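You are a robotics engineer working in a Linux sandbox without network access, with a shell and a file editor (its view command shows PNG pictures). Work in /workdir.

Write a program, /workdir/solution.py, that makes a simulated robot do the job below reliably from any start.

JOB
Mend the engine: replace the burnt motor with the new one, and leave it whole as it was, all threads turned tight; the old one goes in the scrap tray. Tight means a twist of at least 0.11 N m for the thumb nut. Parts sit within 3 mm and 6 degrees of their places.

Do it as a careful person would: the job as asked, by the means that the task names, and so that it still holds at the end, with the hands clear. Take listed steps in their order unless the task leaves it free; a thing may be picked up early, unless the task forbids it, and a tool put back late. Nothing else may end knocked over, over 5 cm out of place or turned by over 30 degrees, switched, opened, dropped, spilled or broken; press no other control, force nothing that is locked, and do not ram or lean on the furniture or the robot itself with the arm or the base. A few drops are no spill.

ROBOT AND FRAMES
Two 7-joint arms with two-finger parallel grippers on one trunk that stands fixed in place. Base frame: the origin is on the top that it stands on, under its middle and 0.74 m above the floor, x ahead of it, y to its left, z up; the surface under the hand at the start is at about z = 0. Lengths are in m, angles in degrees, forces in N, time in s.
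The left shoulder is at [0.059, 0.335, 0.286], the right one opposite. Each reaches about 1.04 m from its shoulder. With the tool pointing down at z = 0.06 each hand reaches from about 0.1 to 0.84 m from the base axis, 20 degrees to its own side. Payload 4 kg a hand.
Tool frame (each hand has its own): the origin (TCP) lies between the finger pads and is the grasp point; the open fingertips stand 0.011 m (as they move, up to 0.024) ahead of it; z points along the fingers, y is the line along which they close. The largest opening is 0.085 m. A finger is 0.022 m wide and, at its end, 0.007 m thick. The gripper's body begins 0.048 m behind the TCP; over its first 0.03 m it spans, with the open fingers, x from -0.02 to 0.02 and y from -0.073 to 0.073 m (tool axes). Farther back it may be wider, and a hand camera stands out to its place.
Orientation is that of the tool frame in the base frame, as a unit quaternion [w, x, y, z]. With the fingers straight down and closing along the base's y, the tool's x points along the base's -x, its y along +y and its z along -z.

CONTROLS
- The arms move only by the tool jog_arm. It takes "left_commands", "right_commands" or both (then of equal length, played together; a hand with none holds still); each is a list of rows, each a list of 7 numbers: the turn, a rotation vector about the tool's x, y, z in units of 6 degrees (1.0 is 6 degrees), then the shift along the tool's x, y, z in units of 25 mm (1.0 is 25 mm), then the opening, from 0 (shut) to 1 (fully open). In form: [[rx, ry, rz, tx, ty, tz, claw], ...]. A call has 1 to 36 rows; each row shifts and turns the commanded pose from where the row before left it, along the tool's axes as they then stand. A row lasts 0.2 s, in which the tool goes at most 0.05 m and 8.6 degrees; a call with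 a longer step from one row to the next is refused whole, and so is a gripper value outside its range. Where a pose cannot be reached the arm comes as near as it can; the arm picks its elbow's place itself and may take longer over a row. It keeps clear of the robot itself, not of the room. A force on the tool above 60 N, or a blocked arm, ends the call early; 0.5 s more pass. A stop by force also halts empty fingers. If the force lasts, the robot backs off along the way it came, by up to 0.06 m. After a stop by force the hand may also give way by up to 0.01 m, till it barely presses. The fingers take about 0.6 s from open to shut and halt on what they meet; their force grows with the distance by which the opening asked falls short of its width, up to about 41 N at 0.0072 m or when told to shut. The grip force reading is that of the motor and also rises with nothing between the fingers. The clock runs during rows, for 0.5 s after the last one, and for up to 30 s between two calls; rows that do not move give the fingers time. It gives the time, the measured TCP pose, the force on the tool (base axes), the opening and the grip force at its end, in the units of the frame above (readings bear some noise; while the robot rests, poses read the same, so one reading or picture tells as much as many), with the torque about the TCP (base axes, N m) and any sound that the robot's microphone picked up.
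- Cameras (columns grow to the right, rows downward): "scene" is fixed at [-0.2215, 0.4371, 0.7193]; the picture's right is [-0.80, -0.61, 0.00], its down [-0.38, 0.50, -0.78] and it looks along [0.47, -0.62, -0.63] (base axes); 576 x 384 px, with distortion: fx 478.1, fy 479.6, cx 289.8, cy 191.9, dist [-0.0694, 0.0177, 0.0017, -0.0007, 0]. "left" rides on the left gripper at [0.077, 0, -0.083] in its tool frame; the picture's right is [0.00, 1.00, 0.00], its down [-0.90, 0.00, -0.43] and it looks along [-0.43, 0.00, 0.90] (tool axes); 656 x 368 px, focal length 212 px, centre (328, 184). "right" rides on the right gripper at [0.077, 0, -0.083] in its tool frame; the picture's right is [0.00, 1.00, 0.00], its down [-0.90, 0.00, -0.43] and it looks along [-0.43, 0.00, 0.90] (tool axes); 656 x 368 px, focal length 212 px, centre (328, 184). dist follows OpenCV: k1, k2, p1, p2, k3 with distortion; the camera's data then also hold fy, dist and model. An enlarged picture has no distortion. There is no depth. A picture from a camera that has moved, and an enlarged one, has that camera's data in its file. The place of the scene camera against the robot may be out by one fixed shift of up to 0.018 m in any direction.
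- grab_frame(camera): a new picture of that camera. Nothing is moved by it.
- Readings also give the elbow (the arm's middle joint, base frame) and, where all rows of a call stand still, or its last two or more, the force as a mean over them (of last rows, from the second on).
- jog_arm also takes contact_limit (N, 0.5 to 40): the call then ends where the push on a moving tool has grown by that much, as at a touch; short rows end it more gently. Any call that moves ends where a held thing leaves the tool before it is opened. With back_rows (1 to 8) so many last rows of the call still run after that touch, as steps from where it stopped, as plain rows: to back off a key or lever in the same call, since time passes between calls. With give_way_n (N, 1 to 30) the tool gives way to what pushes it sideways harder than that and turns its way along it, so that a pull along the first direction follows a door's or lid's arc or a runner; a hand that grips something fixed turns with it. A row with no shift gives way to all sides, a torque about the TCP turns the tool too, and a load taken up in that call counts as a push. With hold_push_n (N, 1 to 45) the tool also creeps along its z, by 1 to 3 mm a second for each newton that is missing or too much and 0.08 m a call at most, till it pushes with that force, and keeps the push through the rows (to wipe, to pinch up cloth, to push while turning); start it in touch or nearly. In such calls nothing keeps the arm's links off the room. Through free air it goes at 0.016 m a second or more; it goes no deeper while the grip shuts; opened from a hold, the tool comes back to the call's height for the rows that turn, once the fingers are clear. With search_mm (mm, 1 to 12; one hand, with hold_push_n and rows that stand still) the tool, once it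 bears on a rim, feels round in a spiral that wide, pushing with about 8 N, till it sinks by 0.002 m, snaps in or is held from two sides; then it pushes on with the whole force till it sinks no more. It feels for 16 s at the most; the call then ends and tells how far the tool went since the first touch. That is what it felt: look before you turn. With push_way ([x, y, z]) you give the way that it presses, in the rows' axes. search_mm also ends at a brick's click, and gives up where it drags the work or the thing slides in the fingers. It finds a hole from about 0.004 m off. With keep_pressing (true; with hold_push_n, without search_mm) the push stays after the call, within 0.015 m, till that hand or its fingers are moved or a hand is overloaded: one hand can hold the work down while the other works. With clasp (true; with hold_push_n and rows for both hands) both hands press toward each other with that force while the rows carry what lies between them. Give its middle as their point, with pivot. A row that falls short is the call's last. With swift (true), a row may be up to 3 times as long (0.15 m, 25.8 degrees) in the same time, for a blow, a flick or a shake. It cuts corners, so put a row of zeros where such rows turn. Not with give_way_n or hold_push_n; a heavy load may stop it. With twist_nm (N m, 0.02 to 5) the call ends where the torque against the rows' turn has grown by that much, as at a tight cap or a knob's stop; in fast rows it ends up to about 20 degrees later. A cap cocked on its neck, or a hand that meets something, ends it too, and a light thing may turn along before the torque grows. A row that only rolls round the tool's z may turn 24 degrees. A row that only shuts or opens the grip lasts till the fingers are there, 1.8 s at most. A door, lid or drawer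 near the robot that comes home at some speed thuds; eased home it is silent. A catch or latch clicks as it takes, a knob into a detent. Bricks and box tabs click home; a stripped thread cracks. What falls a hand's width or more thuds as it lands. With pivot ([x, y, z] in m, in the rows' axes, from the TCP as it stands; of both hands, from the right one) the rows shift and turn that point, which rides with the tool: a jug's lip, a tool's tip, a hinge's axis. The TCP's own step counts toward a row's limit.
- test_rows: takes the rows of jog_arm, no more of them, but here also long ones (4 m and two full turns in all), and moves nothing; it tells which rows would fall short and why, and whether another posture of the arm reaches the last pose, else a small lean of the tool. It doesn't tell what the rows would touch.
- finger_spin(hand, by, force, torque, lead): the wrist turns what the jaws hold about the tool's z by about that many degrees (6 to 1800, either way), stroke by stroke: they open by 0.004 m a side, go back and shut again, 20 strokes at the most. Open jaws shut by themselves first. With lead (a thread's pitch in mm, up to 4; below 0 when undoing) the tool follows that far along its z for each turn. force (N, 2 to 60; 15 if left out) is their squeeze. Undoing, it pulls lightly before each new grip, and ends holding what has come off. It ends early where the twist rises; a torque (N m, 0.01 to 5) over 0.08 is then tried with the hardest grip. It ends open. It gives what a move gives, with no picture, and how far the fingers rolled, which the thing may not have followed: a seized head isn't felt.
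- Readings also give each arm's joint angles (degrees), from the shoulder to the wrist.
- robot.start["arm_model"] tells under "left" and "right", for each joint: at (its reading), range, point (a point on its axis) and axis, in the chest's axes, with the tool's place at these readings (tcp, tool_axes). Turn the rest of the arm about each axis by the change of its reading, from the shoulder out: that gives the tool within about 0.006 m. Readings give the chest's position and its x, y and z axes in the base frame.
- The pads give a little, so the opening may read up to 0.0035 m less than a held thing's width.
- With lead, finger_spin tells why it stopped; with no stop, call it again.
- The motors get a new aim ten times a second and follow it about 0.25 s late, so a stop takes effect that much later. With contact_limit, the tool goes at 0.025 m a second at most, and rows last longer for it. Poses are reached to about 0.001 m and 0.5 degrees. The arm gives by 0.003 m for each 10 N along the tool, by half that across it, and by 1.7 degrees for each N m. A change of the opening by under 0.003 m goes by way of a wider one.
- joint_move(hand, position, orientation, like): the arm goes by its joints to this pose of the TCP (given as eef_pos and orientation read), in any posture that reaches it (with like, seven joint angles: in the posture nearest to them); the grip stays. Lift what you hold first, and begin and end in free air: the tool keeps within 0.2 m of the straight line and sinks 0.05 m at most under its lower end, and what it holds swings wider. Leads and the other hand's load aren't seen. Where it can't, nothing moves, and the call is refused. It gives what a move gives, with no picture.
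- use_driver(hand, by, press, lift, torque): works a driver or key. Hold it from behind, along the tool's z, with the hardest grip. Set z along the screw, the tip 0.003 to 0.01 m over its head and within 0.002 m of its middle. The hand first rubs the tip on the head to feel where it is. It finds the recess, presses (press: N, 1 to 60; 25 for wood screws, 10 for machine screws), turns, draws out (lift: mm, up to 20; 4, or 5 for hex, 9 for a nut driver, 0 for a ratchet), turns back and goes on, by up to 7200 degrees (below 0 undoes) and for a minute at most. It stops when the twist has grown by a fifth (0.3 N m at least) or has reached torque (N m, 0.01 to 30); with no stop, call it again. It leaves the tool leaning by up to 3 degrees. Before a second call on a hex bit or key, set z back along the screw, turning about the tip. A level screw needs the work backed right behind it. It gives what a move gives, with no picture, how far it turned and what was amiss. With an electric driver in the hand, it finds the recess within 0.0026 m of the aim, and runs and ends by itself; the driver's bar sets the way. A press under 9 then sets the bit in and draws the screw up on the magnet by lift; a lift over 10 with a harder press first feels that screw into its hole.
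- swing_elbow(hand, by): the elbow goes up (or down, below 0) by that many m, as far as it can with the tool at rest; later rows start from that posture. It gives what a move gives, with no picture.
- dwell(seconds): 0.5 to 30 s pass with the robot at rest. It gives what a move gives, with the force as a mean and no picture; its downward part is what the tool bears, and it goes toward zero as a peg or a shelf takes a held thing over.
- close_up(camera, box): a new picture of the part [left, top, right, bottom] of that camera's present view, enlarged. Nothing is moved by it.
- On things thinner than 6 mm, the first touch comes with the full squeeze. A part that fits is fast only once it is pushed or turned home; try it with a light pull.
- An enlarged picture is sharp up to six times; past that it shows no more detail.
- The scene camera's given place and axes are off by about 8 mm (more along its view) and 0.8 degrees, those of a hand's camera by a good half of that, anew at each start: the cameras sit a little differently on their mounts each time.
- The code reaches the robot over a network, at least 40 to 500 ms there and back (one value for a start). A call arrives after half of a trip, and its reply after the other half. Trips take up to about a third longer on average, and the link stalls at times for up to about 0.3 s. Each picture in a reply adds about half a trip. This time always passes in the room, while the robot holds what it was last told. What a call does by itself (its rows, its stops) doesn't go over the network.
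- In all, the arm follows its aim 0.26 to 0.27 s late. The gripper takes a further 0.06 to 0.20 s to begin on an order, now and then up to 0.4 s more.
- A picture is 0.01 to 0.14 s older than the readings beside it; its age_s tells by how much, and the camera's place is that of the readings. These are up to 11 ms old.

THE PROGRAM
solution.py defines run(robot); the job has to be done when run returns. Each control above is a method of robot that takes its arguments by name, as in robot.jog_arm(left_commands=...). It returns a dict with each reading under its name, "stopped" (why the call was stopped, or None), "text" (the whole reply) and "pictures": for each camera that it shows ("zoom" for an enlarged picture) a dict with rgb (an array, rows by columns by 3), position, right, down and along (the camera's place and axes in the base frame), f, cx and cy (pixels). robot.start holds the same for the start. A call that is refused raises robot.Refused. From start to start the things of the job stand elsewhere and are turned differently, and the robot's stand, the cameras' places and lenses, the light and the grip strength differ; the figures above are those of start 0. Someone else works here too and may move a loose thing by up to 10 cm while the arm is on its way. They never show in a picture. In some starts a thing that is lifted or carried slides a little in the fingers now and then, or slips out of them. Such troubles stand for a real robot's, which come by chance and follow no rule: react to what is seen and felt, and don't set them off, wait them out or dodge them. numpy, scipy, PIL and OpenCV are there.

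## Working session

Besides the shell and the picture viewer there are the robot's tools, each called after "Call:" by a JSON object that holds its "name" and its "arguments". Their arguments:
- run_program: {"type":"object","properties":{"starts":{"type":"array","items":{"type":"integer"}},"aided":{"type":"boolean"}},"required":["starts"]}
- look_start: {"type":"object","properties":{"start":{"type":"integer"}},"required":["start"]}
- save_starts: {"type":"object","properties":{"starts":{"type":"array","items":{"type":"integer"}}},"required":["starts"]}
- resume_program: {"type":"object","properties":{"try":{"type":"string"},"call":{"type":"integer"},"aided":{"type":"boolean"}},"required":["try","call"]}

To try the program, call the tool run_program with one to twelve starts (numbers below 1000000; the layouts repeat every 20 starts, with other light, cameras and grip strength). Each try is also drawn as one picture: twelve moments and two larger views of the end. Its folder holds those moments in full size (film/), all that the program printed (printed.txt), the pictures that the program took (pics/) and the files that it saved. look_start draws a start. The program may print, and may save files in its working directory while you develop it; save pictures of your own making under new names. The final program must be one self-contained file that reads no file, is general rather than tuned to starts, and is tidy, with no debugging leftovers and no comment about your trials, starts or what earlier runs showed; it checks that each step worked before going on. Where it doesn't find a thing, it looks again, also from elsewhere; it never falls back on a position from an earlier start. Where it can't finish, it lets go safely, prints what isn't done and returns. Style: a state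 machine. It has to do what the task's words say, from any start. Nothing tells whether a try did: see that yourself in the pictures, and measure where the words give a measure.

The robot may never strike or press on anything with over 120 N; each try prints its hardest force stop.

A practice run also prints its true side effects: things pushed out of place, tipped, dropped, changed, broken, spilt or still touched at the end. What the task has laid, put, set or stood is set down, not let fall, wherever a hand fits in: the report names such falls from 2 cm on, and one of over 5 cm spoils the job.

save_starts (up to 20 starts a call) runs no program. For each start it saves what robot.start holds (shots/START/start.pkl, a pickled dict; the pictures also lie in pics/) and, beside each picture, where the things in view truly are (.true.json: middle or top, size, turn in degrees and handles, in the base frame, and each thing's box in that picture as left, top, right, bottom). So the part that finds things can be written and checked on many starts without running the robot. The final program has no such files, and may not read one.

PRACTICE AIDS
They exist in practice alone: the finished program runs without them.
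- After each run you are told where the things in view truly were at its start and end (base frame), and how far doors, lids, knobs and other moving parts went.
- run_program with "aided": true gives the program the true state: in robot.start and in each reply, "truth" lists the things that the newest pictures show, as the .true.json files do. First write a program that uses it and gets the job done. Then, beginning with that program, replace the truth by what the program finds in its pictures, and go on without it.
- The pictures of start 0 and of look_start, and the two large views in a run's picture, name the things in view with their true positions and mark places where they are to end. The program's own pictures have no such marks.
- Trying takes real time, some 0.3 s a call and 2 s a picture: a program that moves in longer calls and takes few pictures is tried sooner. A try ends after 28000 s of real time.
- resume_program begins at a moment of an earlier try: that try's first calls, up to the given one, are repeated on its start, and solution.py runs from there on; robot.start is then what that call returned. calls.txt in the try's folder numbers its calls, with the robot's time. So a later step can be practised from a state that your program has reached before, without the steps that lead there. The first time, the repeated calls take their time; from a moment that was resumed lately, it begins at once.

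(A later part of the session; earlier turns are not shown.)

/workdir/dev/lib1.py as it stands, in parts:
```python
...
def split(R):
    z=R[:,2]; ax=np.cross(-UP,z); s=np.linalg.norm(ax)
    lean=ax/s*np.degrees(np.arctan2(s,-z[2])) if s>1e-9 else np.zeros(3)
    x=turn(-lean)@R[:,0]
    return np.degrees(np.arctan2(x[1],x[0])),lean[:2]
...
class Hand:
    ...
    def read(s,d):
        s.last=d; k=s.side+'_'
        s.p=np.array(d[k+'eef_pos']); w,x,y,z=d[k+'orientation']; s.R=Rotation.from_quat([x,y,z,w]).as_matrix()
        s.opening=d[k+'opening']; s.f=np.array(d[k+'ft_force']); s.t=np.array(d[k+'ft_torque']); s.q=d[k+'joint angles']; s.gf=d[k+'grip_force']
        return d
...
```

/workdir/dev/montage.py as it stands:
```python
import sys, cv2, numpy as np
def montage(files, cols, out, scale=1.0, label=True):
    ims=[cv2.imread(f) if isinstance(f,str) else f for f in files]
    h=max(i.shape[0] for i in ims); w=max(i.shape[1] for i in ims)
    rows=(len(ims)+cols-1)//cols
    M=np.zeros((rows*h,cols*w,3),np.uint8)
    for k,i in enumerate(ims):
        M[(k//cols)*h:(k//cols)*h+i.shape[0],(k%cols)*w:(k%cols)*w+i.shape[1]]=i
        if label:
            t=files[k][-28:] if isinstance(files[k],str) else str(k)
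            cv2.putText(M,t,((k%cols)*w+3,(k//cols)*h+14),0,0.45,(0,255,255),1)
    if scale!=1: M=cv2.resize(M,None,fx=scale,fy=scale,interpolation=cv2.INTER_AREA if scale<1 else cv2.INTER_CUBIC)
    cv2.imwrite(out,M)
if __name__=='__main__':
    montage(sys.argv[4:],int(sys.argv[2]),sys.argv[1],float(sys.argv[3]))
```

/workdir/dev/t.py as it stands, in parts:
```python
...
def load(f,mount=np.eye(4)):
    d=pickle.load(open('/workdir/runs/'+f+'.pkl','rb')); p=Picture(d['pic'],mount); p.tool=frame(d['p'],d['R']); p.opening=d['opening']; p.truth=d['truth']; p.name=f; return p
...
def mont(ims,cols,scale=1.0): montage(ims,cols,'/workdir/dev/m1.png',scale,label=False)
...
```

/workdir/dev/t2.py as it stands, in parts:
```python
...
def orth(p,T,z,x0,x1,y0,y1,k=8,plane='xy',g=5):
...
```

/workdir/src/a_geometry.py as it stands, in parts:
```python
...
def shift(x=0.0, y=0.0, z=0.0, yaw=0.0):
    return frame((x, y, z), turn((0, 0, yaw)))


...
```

View /workdir/dev/m1.png

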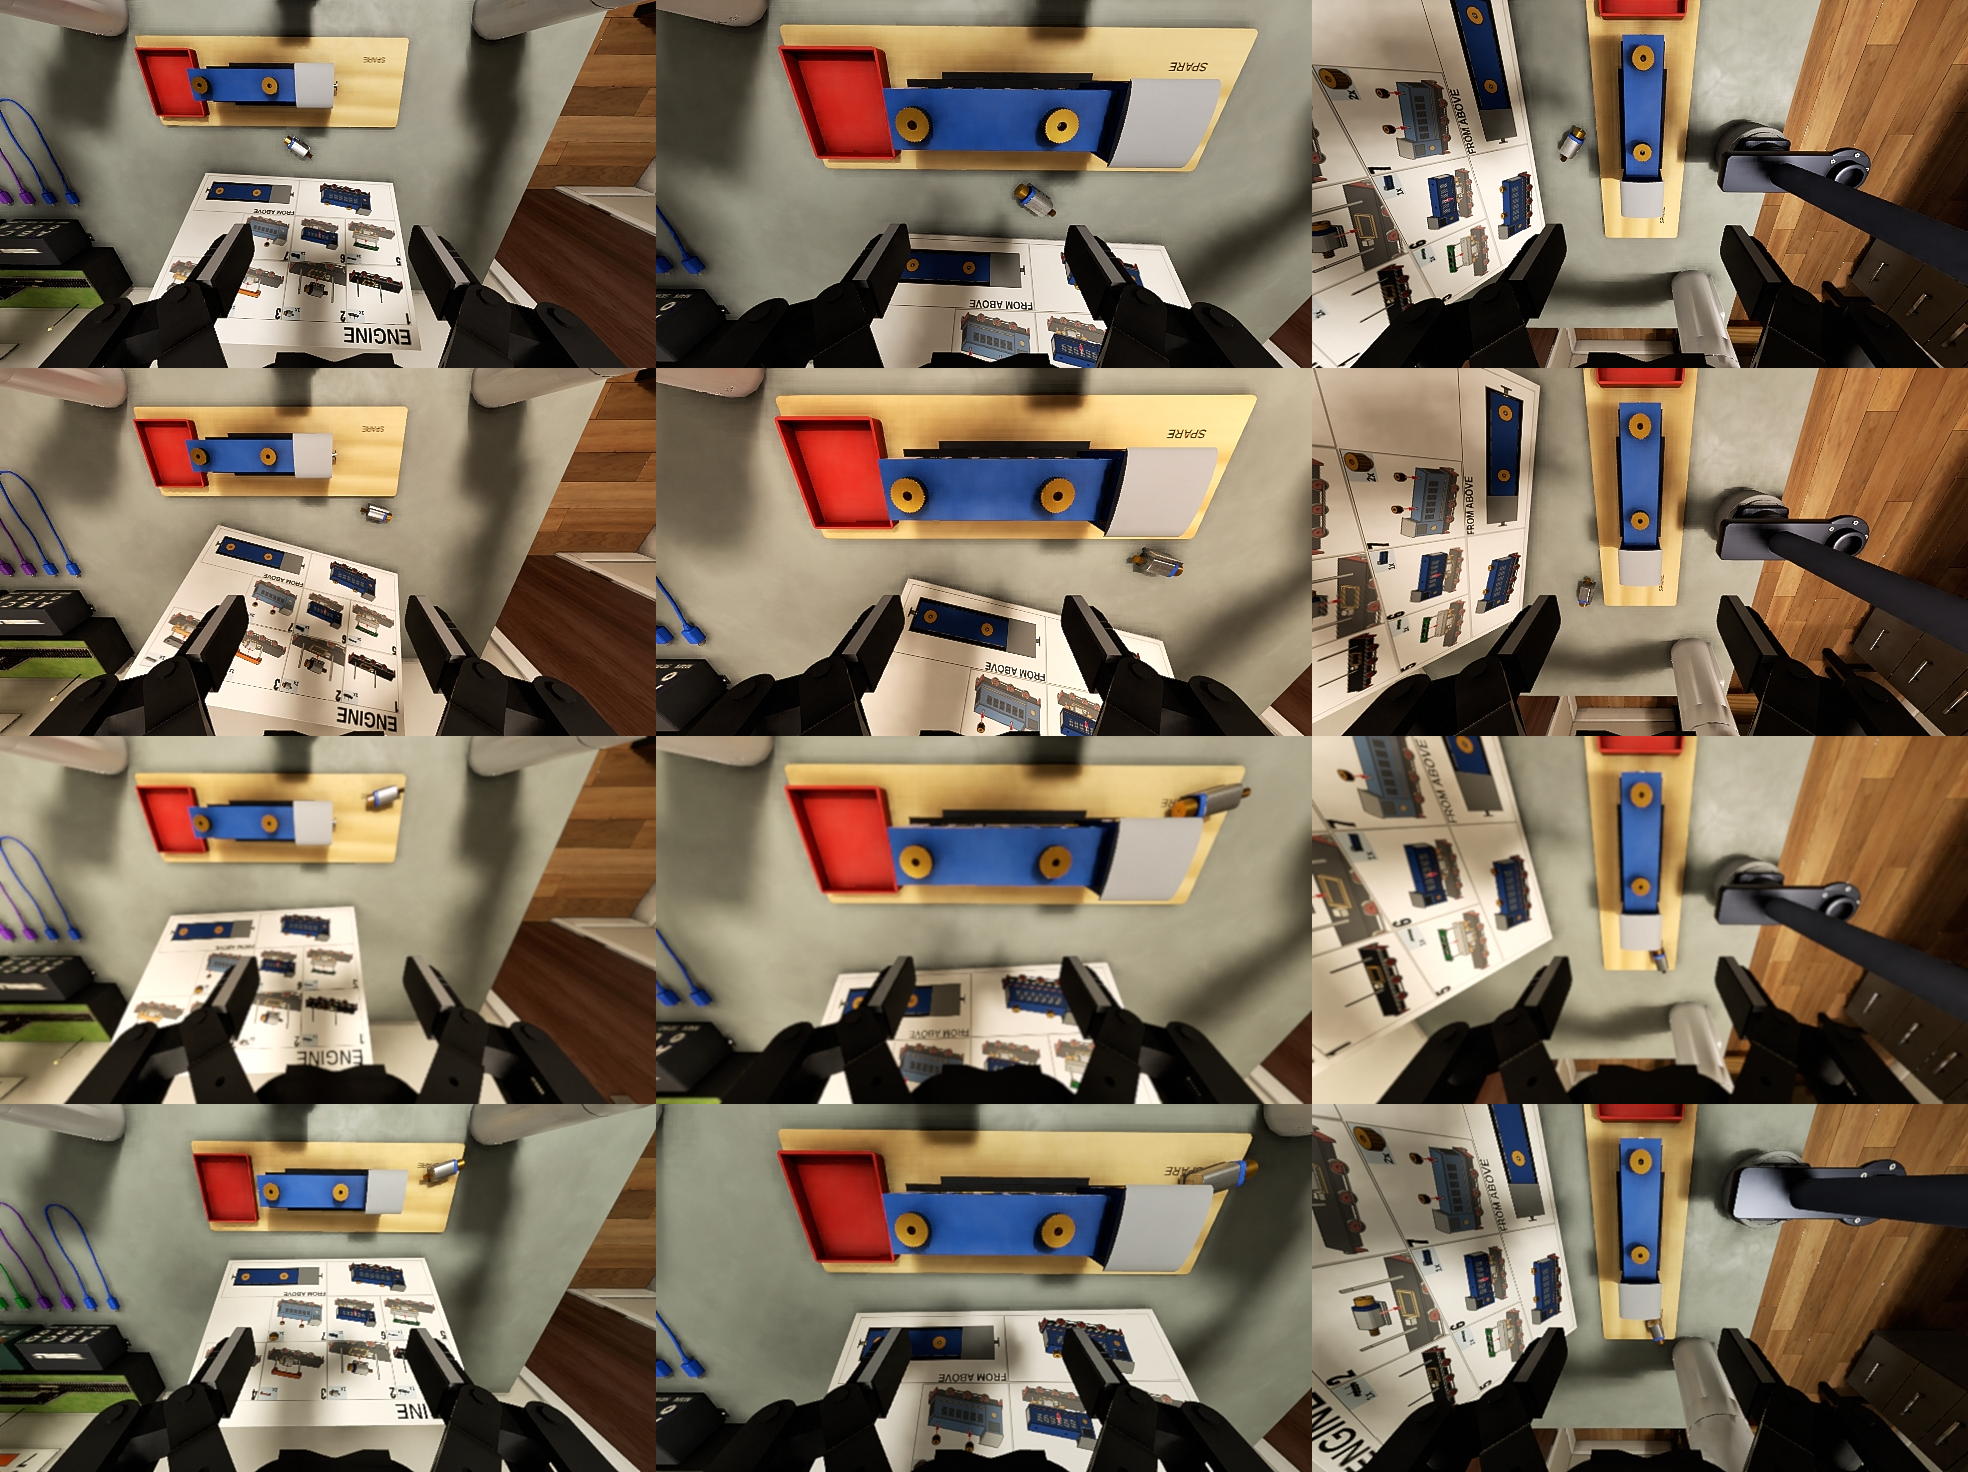

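```bash
cd /workdir; grep -nE "^(turn|nut bottom|regrip|feel|back)|thumb nut|SEARCH|ABOVE" runs/010_start12/log.txt | cut -c1-230 | head -90; python3 - <<'E'
import json
for s in (0,1,2,7):
    for t in json.load(open(f'/workdir/shots/{s}/pics/000_scene.true.json'))['things']:
        if 'leaflet' in t['name'] or (s==0 and 'lead' not in t['name'] and 'plug' not in t['name']): print(s,t)
E
cat dev/e9.py | head -40
```

```text
12:ABOVE SEAT -0.00029999999999998084
28:ABOVE SEAT 0.034699999999999995
29:SEARCH 569.8 [  0.1793  -0.0812   0.0886 -89.3517  -0.2436   0.0797] [ 0.6  0.1 -0.6] [ 0.02  0.   -0.03] stopped in row 2 (left hand): it sank and bears again, or is held from two sides; the commanded pose is now the measured 
30:ABOVE SEAT -0.00010000000000000286
47:ABOVE SEAT 0.030100000000000002
48:SEARCH 601.4 [  0.1791  -0.0794   0.0991 -89.5138   0.0007  -0.1621] [-0.1  0.9 -1.8] [-0.03  0.    0.  ] stopped in row 2 (left hand): it sank and bears again, or is held from two sides; the commanded pose is now the measured 
49:ABOVE SEAT -0.00010000000000000286
81:ABOVE SEAT 0.029200000000000004
82:SEARCH 648.8 [  0.1808  -0.0802   0.112  -89.6758   0.1621   0.0005] [-0.3  0.   0.9] [ 0.1   0.   -0.04] stopped in row 2 (left hand): it sank and bears again, or is held from two sides; the commanded pose is now the measured 
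83:ABOVE SEAT 0.00010000000000000286
103:ABOVE SEAT 0.0427
104:SEARCH 685.7 [  0.1796  -0.0491   0.1028 -89.3517   0.2454  -0.4038] [ 0.  -0.1 -1. ] [-0.17  0.03 -0.01] stopped in row 2 (left hand): it sank and bears again, or is held from two sides; the commanded pose is now the measured
105:ABOVE SEAT 0.0003000000000000086
127:nut bottom 0.10969999999999999
128:     thumb nut [0.18, -0.129, 0.119] [0.022, 0.022, 0.016] -95.0 0 [0.111, 0.127]
129:turn 0 730.2 [ 0.1801 -0.1289  0.1346 99.8166 -0.0877  0.0738] [-2.   1.5  3.8] [ 0.03 -0.01  0.  ] 0.0213 31.5  | time_s: 730.2 {}
132:back 739.0 [ 0.1796 -0.1299  0.1335 99.6552  0.0876 -0.0739] [ 0.7 -2.2  0.5] [-0.05  0.08  0.01] 0.0212 24.4  | time_s: 739.0 {}
133:turn 1 749.2 [ 0.1795 -0.1297  0.1326 99.2447  0.0131 -0.1615] [ 1.9 -1.7  2.3] [ 0.04 -0.04  0.02] 0.0212 24.7  | time_s: 749.2 {}
136:back 758.4 [ 0.1799 -0.1289  0.1316 99.3321  0.1484  0.1748] [-2.5  1.   3.8] [0.   0.04 0.02] 0.0213 24.3  | time_s: 758.4 {}
137:turn 2 765.1 [ 0.1808 -0.1291  0.1307 99.3321  0.0874 -0.0742] [-1.3  0.5  0.2] [-0.04 -0.05 -0.02] 0.0213 24.8  | time_s: 765.1 {}
139:back 773.5 [ 0.1807 -0.1291  0.1308 99.3321  0.249  -0.061 ] [ 1.   0.4 -0.2] [0.02 0.   0.  ] 0.0212 25.0  | time_s: 773.5 {}
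140:turn 3 779.5 [ 0.1805 -0.129   0.1304 99.4062  0.2488 -0.0608] [ 0.3 -1.7  0.3] [ 0.03 -0.12 -0.01] 0.0212 24.7  | time_s: 779.5 {}
142:back 787.0 [ 0.1804 -0.129   0.1311 99.2447  0.2618 -0.2226] [-0.1 -0.5  0.3] [ 0.02 -0.01  0.  ] 0.0211 24.4  | time_s: 787.0 {}
143:turn 4 792.9 [ 0.1805 -0.129   0.1304 99.2447  0.1745 -0.1484] [-0.6 -0.5 -0.2] [ 0.02  0.   -0.04] 0.0211 24.4  | time_s: 792.9 {}
145:back 800.5 [ 0.1803 -0.1285  0.1315 99.4936  0.0875 -0.0741] [1.3 1.6 0.1] [ 0.    0.   -0.01] 0.021 24.7  | time_s: 800.5 {}
146:turn 5 806.4 [ 0.1803 -0.1285  0.1305 99.0832  0.0872 -0.0743] [-0.3  0.7 -0.1] [ 0.01 -0.08  0.  ] 0.021 24.9  | time_s: 806.4 {}
149:back 815.0 [ 0.18   -0.1295  0.1317 99.4062  0.1006 -0.2355] [ 1.4 -1.9 -1.2] [-0.04  0.01  0.01] 0.0211 25.2  | time_s: 815.0 {}
150:turn 6 816.1 [ 0.1799 -0.1292  0.1315 89.1896  0.1609 -0.1632] [ 1.5 -0.1 -0.3] [-0.05  0.09 -0.09] 0.0211 24.7 stopped in row 3 (left hand): the torque grew by the amount asked; the commanded pose is now the measured one | ti
152:feel 817.8 [ 0.18   -0.1292  0.1315 89.3517  0.2427 -0.0824] [0.6 0.8 0.7] [0.02 0.12 0.01] 0.0211 24.1  | time_s: 817.8 {}
153:     thumb nut [0.18, -0.129, 0.114] [0.022, 0.022, 0.016] -106.0 0 [0.106, 0.122]
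159:regrip 825.5 [  0.1803  -0.1292   0.1316 -15.5149  -0.1445  -0.2116] [-0.2  2.  -0.3] [ 0.    0.   -0.02] 0.0224 31.9  | time_s: 825.5 {}
186:     thumb nut [0.18, -0.129, 0.114] [0.022, 0.022, 0.016] -113.0 0 [0.106, 0.122]
187:     thumb nut [0.361, 0.269, 0.008] [0.022, 0.022, 0.016] 76.0 0 [0.0, 0.016]
199:nut bottom 0.11490000000000002
200:     thumb nut [0.18, -0.129, 0.114] [0.022, 0.022, 0.016] -113.0 0 [0.106, 0.122]
201:     thumb nut [0.181, -0.032, 0.123] [0.022, 0.022, 0.016] -91.0 1 [0.115, 0.131]
202:turn 0 877.5 [  0.1806  -0.0335   0.1359 103.325   -0.3409   0.1234] [ 0.7 -2.2  2. ] [ 0.03 -0.05  0.03] 0.0213 31.9  | time_s: 877.5 {}
204:back 885.1 [  0.1803  -0.0331   0.1345 103.2351  -0.0711  -0.0898] [-0.3  0.5 -0.1] [ 0.   -0.02 -0.01] 0.0214 24.8  | time_s: 885.1 {}
205:turn 1 895.2 [  0.1804  -0.0335   0.1338 103.325    0.2133   0.2698] [0.1 1.9 3.3] [0.02 0.   0.01] 0.0214 24.3  | time_s: 895.2 {}
207:back 903.0 [  0.18    -0.0332   0.1321 103.396   -0.1609  -0.0189] [-0.8  1.2  0.3] [-0.04  0.01  0.01] 0.0211 25.1  | time_s: 903.0 {}
208:turn 2 909.6 [  0.1802  -0.0332   0.1313 103.2351  -0.0898   0.0711] [1.4 1.6 0.3] [-0.02 -0.04  0.01] 0.0211 25.3  | time_s: 909.6 {}
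211:back 918.3 [  0.18    -0.0335   0.1331 103.2351  -0.161   -0.0187] [-1.2 -2.8  0.2] [ 0.03 -0.02  0.  ] 0.0212 24.7  | time_s: 918.3 {}
212:turn 3 924.1 [  0.1799  -0.0318   0.1321 102.9844  -0.3218  -0.0366] [-1.8  1.9  0. ] [-0.04 -0.06 -0.02] 0.0212 24.6  | time_s: 924.1 {}
214:back 932.1 [  0.1797  -0.0325   0.1317 103.0741   0.       0.    ] [-0.8 -1.3  1.8] [ 0.02 -0.03  0.03] 0.0214 24.7  | time_s: 932.1 {}
215:turn 4 938.6 [  0.18    -0.0322   0.1308 103.325    0.       0.    ] [ 0.2 -0.4  0.1] [ 0.04 -0.02 -0.02] 0.0214 25.0  | time_s: 938.6 {}
217:back 946.0 [  0.1799  -0.0333   0.132  102.9844   0.1079  -0.2322] [ 1.  -1.1  0.3] [-0.01 -0.02  0.02] 0.0214 24.6  | time_s: 946.0 {}
218:turn 5 951.9 [  0.1794  -0.0328   0.1313 102.9131  -0.0896   0.0714] [0.1 1.4 0.3] [-0.01 -0.05 -0.02] 0.0214 24.4  | time_s: 951.9 {}
220:back 960.0 [  0.1796  -0.0331   0.1327 103.0741  -0.0713  -0.0897] [ 0.3  0.  -0.7] [ 0.02 -0.02  0.  ] 0.0211 25.2  | time_s: 960.0 {}
221:turn 6 961.7 [ 0.1777 -0.0326  0.1325 51.9514 -0.0502  0.103 ] [-2.2  0.3  0.3] [-0.06 -0.04 -0.07] 0.0211 25.5 stopped in row 5 (left hand): the torque grew by the amount asked; the commanded pose is now the measured one | ti
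223:feel 963.4 [ 0.1779 -0.0326  0.1325 52.2076 -0.1008  0.2058] [-2.2 -1.2  0.4] [-0.09 -0.03  0.02] 0.0211 24.7  | time_s: 963.4 {}
224:     thumb nut [0.18, -0.031, 0.114] [0.022, 0.022, 0.016] -142.0 0 [0.106, 0.122]
232:regrip 972.3 [  0.1811  -0.0316   0.1328 -11.5922   0.5584  -0.1718] [1.4 4.2 1.4] [ 0.03 -0.01  0.  ] 0.0215 31.4  | time_s: 972.3 {}
252:     thumb nut [0.178, -0.128, 0.114] [0.022, 0.022, 0.016] -114.0 0 [0.106, 0.122]
253:     thumb nut [0.18, -0.032, 0.114] [0.022, 0.022, 0.016] -172.0 0 [0.106, 0.122]
0 {'name': 'new motor', 'centre': [0.271, 0.145, 0.018], 'size': [0.064, 0.024, 0.026], 'yaw': 155.0, 'tilt': 15, 'foot_top_z': [-0.004, 0.04], 'box': [169, 307, 190, 335]}
0 {'name': 'engine body', 'centre': [0.18, 0.052, 0.085], 'size': [0.206, 0.056, 0.084], 'yaw': -90.0, 'tilt': 0, 'foot_top_z': [0.043, 0.127], 'box': [190, 241, 293, 350]}
0 {'name': 'thumb nut', 'centre': [0.18, 0.067, 0.114], 'size': [0.022, 0.022, 0.016], 'yaw': -90.0, 'tilt': 0, 'foot_top_z': [0.106, 0.122], 'box': [233, 275, 247, 289]}
0 {'name': 'thumb nut', 'centre': [0.18, -0.029, 0.114], 'size': [0.022, 0.022, 0.016], 'yaw': -90.0, 'tilt': 0, 'foot_top_z': [0.106, 0.122], 'box': [270, 242, 282, 255]}
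0 {'name': 'scrap tray inside', 'top': [0.18, -0.13, 0.013], 'size': [0.084, 0.102], 'yaw': -90.0}
0 {'name': 'engine leaflet', 'centre': [0.442, -0.003, 0.133], 'size': [0.42, 0.193, 0.265], 'yaw': -84.0, 'tilt': 0, 'foot_top_z': [0.0, 0.265], 'box': [41, 86, 267, 328]}
0 {'name': 'scrap tray', 'centre': [0.18, -0.13, 0.019], 'size': [0.092, 0.11, 0.02], 'yaw': -90.0, 'tilt': 0, 'foot_top_z': [0.009, 0.029], 'box': [281, 227, 343, 282]}
0 {'name': 'engine chassis', 'centre': [0.18, 0.05, 0.062], 'size': [0.226, 0.056, 0.106], 'yaw': -90.0, 'tilt': 0, 'foot_top_z': [0.009, 0.115], 'box': [197, 272, 297, 359]}
1 {'name': 'engine leaflet', 'centre': [0.44, -0.009, 0.133], 'size': [0.42, 0.193, 0.265], 'yaw': -91.0, 'tilt': 0, 'foot_top_z': [0.0, 0.265], 'box': [304, 83, 498, 284]}
2 {'name': 'engine leaflet', 'centre': [0.469, -0.014, 0.133], 'size': [0.42, 0.193, 0.265], 'yaw': -107.0, 'tilt': 0, 'foot_top_z': [0.0, 0.265], 'box': [188, 77, 354, 190]}
7 {'name': 'engine leaflet', 'centre': [0.428, 0.007, 0.133], 'size': [0.42, 0.193, 0.265], 'yaw': -75.0, 'tilt': 0, 'foot_top_z': [0.0, 0.265], 'box': [129, 105, 271, 253]}
def nut(L,y):
    L.shot(); t=min(truth(L.truth,'thumb nut'),key=lambda t:abs(t['centre'][1]-y)); c=truth(L.truth,'engine chassis')+truth(L.truth,'engine body'); return t['yaw'],c[0]['yaw'] if c else None,t['centre']
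def tq(L,n=3):
    v=[L.t[2]]
    for i in range(n): L.play([[0,0,0,0,0,0,L.width/0.085]]); v.append(L.t[2])
    return np.array(v)
def run(robot):
    L=Hand(robot,'left'); R=Hand(robot,'right')
    y0=truth(robot.start,'scrap tray inside')[0]['top'][1]+0.18
    R.go(R.pose(z=0.38),P(0.38,-0.5,0.38,90))
    L.go(L.pose(z=0.38),P(0.2,y0,0.3,-90),width=0.034)
    y=y0+0.017; g=P(0.18,y,0.132,-90)
    L.go(P(0.18,y,0.16)); L.go(g); L.settle(g); L.grip(0); log('N start',nut(L,y),tq(L),L.opening,L.gf)
    for d,n in ((-6,8),(5,22)):
        for i in range(n):
            L.play([[0,0,d/6,0,0,0,0]]); log('N',d,round(L.here()[3],1),tq(L,2),L.opening,nut(L,y)[:2],L.last['stopped'],[l for l in L.last['text'].split('\n') if 'sound' in l or 'hear' in l])
    L.sync(); L.grip(0.034); L.go(L.pose(z=0.16)); L.go(P(0.18,y0-0.079,0.16)); y=y0-0.079; c=nut(L,y)[2]; g=P(c[0],c[1],0.132); L.go(g); L.settle(g)
    L.grip(0); L.play([[0,0,-15/6,0,0,0,0]]*4); L.sync(); L.grip(0.03); L.go(g); L.settle(g); log('S start',nut(L,y))
    for t in (0.12,0.15,0.18,0.22,0.28,0.4):
        L.read(robot.finger_spin(hand='left',by=120,force=20,torque=t,lead=0.8)); log('S',t,L.last['time_s'],L.last['text'].split('truth')[0].split('\n')[-5:],L.last['stopped'],nut(L,y))
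    print('done')
```

```bash
cd /workdir; grep -nE "grip 0 ->|grip 0.0 ->|pull" runs/008_start12/log.txt runs/007_start12/log.txt | cut -c1-220 | head -40; grep -hE "pull" runs/00[3-6]*/log.txt | cut -c1-220 | head; python3 - <<'E'
exec(open('/workdir/dev/t.py').read())
for f in ('007_start12/cal0','010_start12/body_home','010_start12/nut_held0','008_start12/board_in_top','008_start12/board_scene'):
    d=pickle.load(open('/workdir/runs/'+f+'.pkl','rb'))['pic']; print(f,d['rgb'].shape,{k:v for k,v in d.items() if k!='rgb'})
d=pickle.load(open('shots/0/start.pkl','rb')); print(d.keys()); print({k:v for k,v in d['pictures']['left'].items() if k!='rgb'})
E
head -5 runs/010_start12/calls.txt | cut -c1-300; grep -m3 close_up runs/010_start12/calls.txt | cut -c1-300
```

```text
runs/008_start12/log.txt:28:l 335.3 grip 0 -> 0.0299 gf 31.9 p [ 0.1798 -0.0815  0.1121] f [-0.1 -0.1 -0.4] tq [ 0.   -0.01  0.01]
runs/008_start12/log.txt:29:l 336.6 grip 0 -> 0.0299 gf 32.3 p [ 0.1798 -0.0815  0.1121] f [ 0.  -1.1  0.7] tq [-0.02  0.    0.03]
runs/008_start12/log.txt:32:l 342.2 grip 0 -> 0.0299 gf 32.0 p [ 0.1803 -0.0809  0.1485] f [-0.3  0.1  0. ] tq [ 0.   -0.01 -0.03]
runs/008_start12/log.txt:44:l 353.1 grip 0 -> 0.0299 gf 32.0 p [0.5191 0.3602 0.0261] f [0.1 0.7 0.8] tq [ 0.05 -0.02 -0.02]
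runs/008_start12/log.txt:81:l 384.6 grip 0 -> 0.0338 gf 31.5 p [ 0.1796 -0.0803  0.1007] f [ 0.9  0.1 -1. ] tq [-0.01 -0.01 -0.01]
runs/008_start12/log.txt:82:l 385.9 grip 0 -> 0.0338 gf 32.3 p [ 0.1796 -0.0803  0.1007] f [0.8 1.2 0.6] tq [-0.04  0.    0.03]
runs/008_start12/log.txt:85:l 392.1 grip 0 -> 0.0338 gf 31.7 p [ 0.1794 -0.0807  0.1492] f [-1.1  0.3 -3. ] tq [ 0.01  0.   -0.04]
runs/008_start12/log.txt:97:l 403.1 grip 0 -> 0.0338 gf 31.5 p [0.6    0.3601 0.0268] f [ 0.4  0.1 -3.1] tq [-0.04 -0.03 -0.03]
runs/008_start12/log.txt:135:l 436.0 grip 0 -> 0.0241 gf 31.9 p [ 0.1803 -0.0811  0.0904] f [0.1 0.6 0. ] tq [-0.01  0.02 -0.01]
runs/008_start12/log.txt:136:l 437.3 grip 0 -> 0.0241 gf 32.2 p [ 0.1803 -0.0811  0.0904] f [0.9 0.8 0.7] tq [-0.02  0.   -0.02]
runs/008_start12/log.txt:139:l 443.7 grip 0 -> 0.0241 gf 31.6 p [ 0.1807 -0.0825  0.149 ] f [0.1 0.4 0.7] tq [ 0.03 -0.01  0.01]
runs/008_start12/log.txt:150:l 453.1 grip 0 -> 0.0241 gf 31.8 p [0.3628 0.4309 0.0398] f [0.8 1.4 0.8] tq [-0.02  0.   -0.01]
runs/008_start12/log.txt:181:l 488.9 grip 0 -> 0.0241 gf 31.5 p [ 0.1801 -0.0804  0.0745] f [ 0.8 -0.2  0.5] tq [-0.02 -0.01 -0.02]
runs/008_start12/log.txt:182:l 490.1 grip 0 -> 0.0241 gf 31.8 p [ 0.1801 -0.0804  0.0745] f [0.7 0.4 0.1] tq [-0.03 -0.03  0.02]
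runs/008_start12/log.txt:185:l 497.3 grip 0 -> 0.0241 gf 32.3 p [ 0.178  -0.0806  0.149 ] f [ 0.5  0.7 -2.1] tq [0. 0. 0.]
runs/007_start12/log.txt:25:l 114.2 pull to [ 0.18   -0.1292  0.1409 99.8166 -0.0738 -0.0877] err [ 0.  0. -8.] [0. 0. 0.] f [-0.1  0.6 -0.8] tq [0.04 0.04 0.05] o 0.0213 gf 14.7 q [111.2, 44.6, 60.6, 97.1, -42.6, 64.5, 
runs/007_start12/log.txt:29:l 130.5 pull to [ 0.18   -0.1299  0.1413 99.8166  0.0139 -0.1615] err [ 0.4  0.1 -1. ] [-0.2 -0.  -0. ] f [ 0.   0.1 -0.9] tq [-0.01  0.01  0.01] o 0.0217 gf 15.2 q [111.3, 44.0, 60.9, 96.5, -
runs/007_start12/log.txt:30:l 131.6 grip 0.0 -> 0.0217 gf 30.6 p [ 0.1812 -0.1291  0.14  ] f [ 0.   0.6 -1.1] tq [ 0.   -0.01 -0.02]
runs/007_start12/log.txt:40:l 146.3 grip 0.0 -> 0.0211 gf 30.8 p [0.3609 0.2685 0.0243] f [-0.1 -0.4 -0.1] tq [-0.01 -0.01  0.01]
runs/007_start12/log.txt:65:l 235.5 pull to [  0.1794  -0.0327   0.1413 103.2351  -0.0711  -0.0898] err [ 0.  0. -8.] [ 0.1 -0.1 -0.1] f [ 0.9  1.1 -0.6] tq [ 0.    0.   -0.01] o 0.0213 gf 14.6 q [120.1, 42.1, 75.7, 115.
runs/007_start12/log.txt:69:l 251.5 pull to [  0.1796  -0.033    0.1419 103.396   -0.0189   0.1609] err [ 0.2  0.2 -0.4] [-0.3  0.   0. ] f [-0.3  0.2 -0.4] tq [0.02 0.02 0.  ] o 0.0212 gf 14.8 q [120.3, 41.5, 76.4, 114.
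runs/007_start12/log.txt:70:l 252.6 grip 0.0 -> 0.0212 gf 30.9 p [ 0.1798 -0.0328  0.1412] f [-0.9 -0.8 -0.3] tq [ 0.03  0.01 -0.02]
runs/007_start12/log.txt:81:l 267.8 grip 0.0 -> 0.0212 gf 30.8 p [0.3623 0.3297 0.0241] f [ 1.  -0.2 -0.5] tq [0.01 0.02 0.  ]
runs/007_start12/log.txt:106:l 288.5 grip 0 -> 0.0421 gf 31.5 p [ 0.1799 -0.0505  0.1034] f [-0.4  0.2  2.9] tq [-0.05 -0.03 -0.01]
runs/007_start12/log.txt:107:l 290.2 grip 0 -> 0.0421 gf 31.7 p [ 0.1799 -0.0505  0.1034] f [-0.4 -0.4  2.3] tq [-0.05 -0.01  0.01]
runs/007_start12/log.txt:109:l 294.3 grip 0 -> 0.0421 gf 31.7 p [ 0.1804 -0.0516  0.1154] f [-0.9 -0.5 -1.9] tq [-0.12  0.02  0.  ]
runs/007_start12/log.txt:111:l 299.7 grip 0 -> 0.0421 gf 31.8 p [ 0.1805 -0.0512  0.1906] f [ 0.7 -0.4 -2.6] tq [-0.11 -0.01  0.  ]
runs/007_start12/log.txt:121:l 308.1 grip 0 -> 0.0421 gf 31.6 p [0.4396 0.3691 0.0609] f [ 0.3  0.3 -2. ] tq [-0.1  -0.01  0.  ]
007_start12/cal0 (368, 656, 3) {'position': array([0.1754, 0.0512, 0.4438]), 'right': array([-0.0006,  1.    ,  0.0008]), 'down': array([0.9029, 0.0003, 0.4298]), 'along': array([ 0.4298,  0.0009, -0.9029]), 'f': 211.5, 'cx': 328.0, 'cy': 184.0, 'age_s': 0.096}
010_start12/body_home (368, 656, 3) {'position': array([ 0.1811, -0.0966,  0.2536]), 'right': array([-1.    ,  0.0004,  0.0051]), 'down': array([0.0025, 0.9032, 0.4292]), 'along': array([-0.0044,  0.4292, -0.9032]), 'f': 316.8, 'cx': 328.0, 'cy': 275.6, 'age_s': 0.098}
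010_start12/nut_held0 (368, 656, 3) {'position': array([0.3627, 0.2532, 0.1383]), 'right': array([-1.    ,  0.0006,  0.0007]), 'down': array([0.0008, 0.9031, 0.4295]), 'along': array([-0.0004,  0.4295, -0.9031]), 'f': 846.0, 'cx': 328.0, 'cy': -24.0, 'age_s': 0.099}
008_start12/board_in_top (368, 656, 3) {'position': array([ 0.1814, -0.1132,  0.2596]), 'right': array([-1.    ,  0.001 ,  0.0001]), 'down': array([0.0009, 0.9035, 0.4286]), 'along': array([ 0.0003,  0.4286, -0.9035]), 'f': 359.4, 'cx': 326.3, 'cy': 274.1, 'age_s': 0.094}
008_start12/board_scene (384, 576, 3) {'position': array([-0.1082,  0.3832,  0.6933]), 'right': array([-0.7504, -0.661 ,  0.    ]), 'down': array([-0.3958,  0.4494, -0.8009]), 'along': array([ 0.5294, -0.601 , -0.5988]), 'f': 2844.7, 'cx': -42.7, 'cy': -333.0, 'age_s': 0.095}
dict_keys(['stopped', 'text', 'time_s', 'left_eef_pos', 'left_orientation', 'left_ft_force', 'left_ft_torque', 'left_opening', 'left_grip_force', 'left_joint angles', 'left_elbow', 'right_eef_pos', 'right_orientation', 'right_ft_force', 'right_ft_torque', 'right_opening', 'right_grip_force', 'right_joint angles', 'right_elbow', 'chest position', 'chest axes', 'pictures', 'arm_model'])
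{'position': array([0.4087, 0.2443, 0.3827]), 'right': array([0.0001, 1.    , 0.    ]), 'down': array([ 0.9026, -0.0001,  0.4304]), 'along': array([ 0.4304,  0.    , -0.9026]), 'f': 211.5, 'cx': 328.0, 'cy': 184.0, 'age_s': 0.049}
1 7.8 s jog_arm
2 8.7 s jog_arm
3 12.2 s jog_arm
4 12.4 s grab_frame
5 14.6 s jog_arm
109 316.6 s close_up
113 318.8 s close_up
116 322.4 s close_upgrep: runs/00[3-6]*/log.txt: No such file or directory
```

```bash
cd /workdir; python3 - <<'E'
exec(open('/workdir/dev/t2.py').read().split("if __name__")[0])
MM=pickle.load(open('/workdir/dev/mounts.pkl','rb'))
L=lambda f:load(f,M)
E=shift(.1802,-.0808,0,-90)
# nut radius, motor plate, cab
p=L('010_start12/nut_held0')
ims=[orth(L('010_start12/body_home'),E,122,-70,-26,-22,22,k=12,g=2),orth(L('010_start12/nut_on1'),E,122,26,70,-22,22,k=12,g=2),orth(L('007_start12/cal2'),E,122,26,70,-22,22,k=12,g=2),
 orth(L('010_start12/body_home'),E,115,-70,-26,-22,22,k=12,g=2),orth(L('010_start12/body_home'),E,115,26,70,-22,22,k=12,g=2),orth(L('010_start12/body_home'),E,106,26,70,-22,22,k=12,g=2)]
ims[0]=cv2.resize(p.rgb[:,150:518,::-1],(528,528))
mont(ims,3)
print(p.tool,p.truth)
E
```

```text
[[ 0.     -1.      0.      0.3626]
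 [-1.      0.     -0.0028  0.33  ]
 [ 0.0028  0.     -1.      0.0553]
 [ 0.      0.      0.      1.    ]] [{'name': 'new motor', 'centre': [0.18, -0.08, 0.056], 'size': [0.064, 0.024, 0.026], 'yaw': -89.0, 'tilt': 0, 'foot_top_z': [0.043, 0.069]}, {'name': 'ballast block', 'centre': [0.18, -0.081, 0.08], 'size': [0.116, 0.034, 0.012], 'yaw': -89.0, 'tilt': 0, 'foot_top_z': [0.074, 0.086]}, {'name': 'circuit board', 'centre': [0.181, -0.081, 0.092], 'size': [0.112, 0.03, 0.012], 'yaw': -89.0, 'tilt': 0, 'foot_top_z': [0.086, 0.098]}, {'name': 'engine body', 'centre': [0.18, -0.048, 0.085], 'size': [0.206, 0.056, 0.084], 'yaw': -89.0, 'tilt': 0, 'foot_top_z': [0.043, 0.127]}, {'name': 'thumb nut', 'centre': [0.363, 0.33, 0.037], 'size': [0.022, 0.022, 0.016], 'yaw': 77.0, 'tilt': 1, 'foot_top_z': [0.029, 0.046]}, {'name': 'thumb nut', 'centre': [0.361, 0.269, 0.008], 'size': [0.022, 0.022, 0.016], 'yaw': 76.0, 'tilt': 0, 'foot_top_z': [0.0, 0.016]}, {'name': 'burnt motor', 'centre': [0.181, -0.229, 0.026], 'size': [0.064, 0.024, 0.026], 'yaw': -90.0, 'tilt': 0, 'foot_top_z': [0.013, 0.039]}, {'name': 'scrap tray inside', 'top': [0.18, -0.23, 0.013], 'size': [0.084, 0.102], 'yaw': -90.0}, {'name': 'engine leaflet', 'centre': [0.465, -0.019, 0.133], 'size': [0.42, 0.193, 0.265], 'yaw': -93.0, 'tilt': 0, 'foot_top_z': [0.0, 0.265]}, {'name': 'blue plug', 'centre': [0.426, -0.555, 0.007], 'size': [0.014, 0.014, 0.046], 'yaw': -90.0, 'tilt': 90, 'foot_top_z': [0.0, 0.014]}, {'name': 'blue plug', 'centre': [0.426, -0.609, 0.007], 'size': [0.014, 0.014, 0.046], 'yaw': -90.0, 'tilt': 90, 'foot_top_z': [0.0, 0.014]}, {'name': 'blue lead', 'centre': [0.301, -0.582, 0.003], 'corners': [[0.218, -0.563, 0.002], [0.218, -0.601, 0.002], [0.405, -0.609, 0.007], [0.405, -0.555, 0.007]], 'top_z':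 0.007}, {'name': 'purple plug', 'centre': [0.426, -0.661, 0.007], 'size': [0.014, 0.014, 0.046], 'yaw': -90.0, 'tilt': 90, 'foot_top_z': [0.0, 0.014]}, {'name': 'engine chassis', 'centre': [0.18, -0.05, 0.062], 'size': [0.226, 0.056, 0.106], 'yaw': -90.0, 'tilt': 0, 'foot_top_z': [0.009, 0.115]}, {'name': 'service board', 'centre': [0.18, -0.05, 0.011], 'size': [0.47, 0.15, 0.021], 'yaw': -90.0, 'tilt': 0, 'foot_top_z': [0.0, 0.021]}, {'name': 'purple lead', 'centre': [0.301, -0.688, 0.003], 'corners': [[0.212, -0.67, 0.002], [0.214, -0.704, 0.002], [0.405, -0.715, 0.007], [0.405, -0.661, 0.007]], 'top_z': 0.007}]
```

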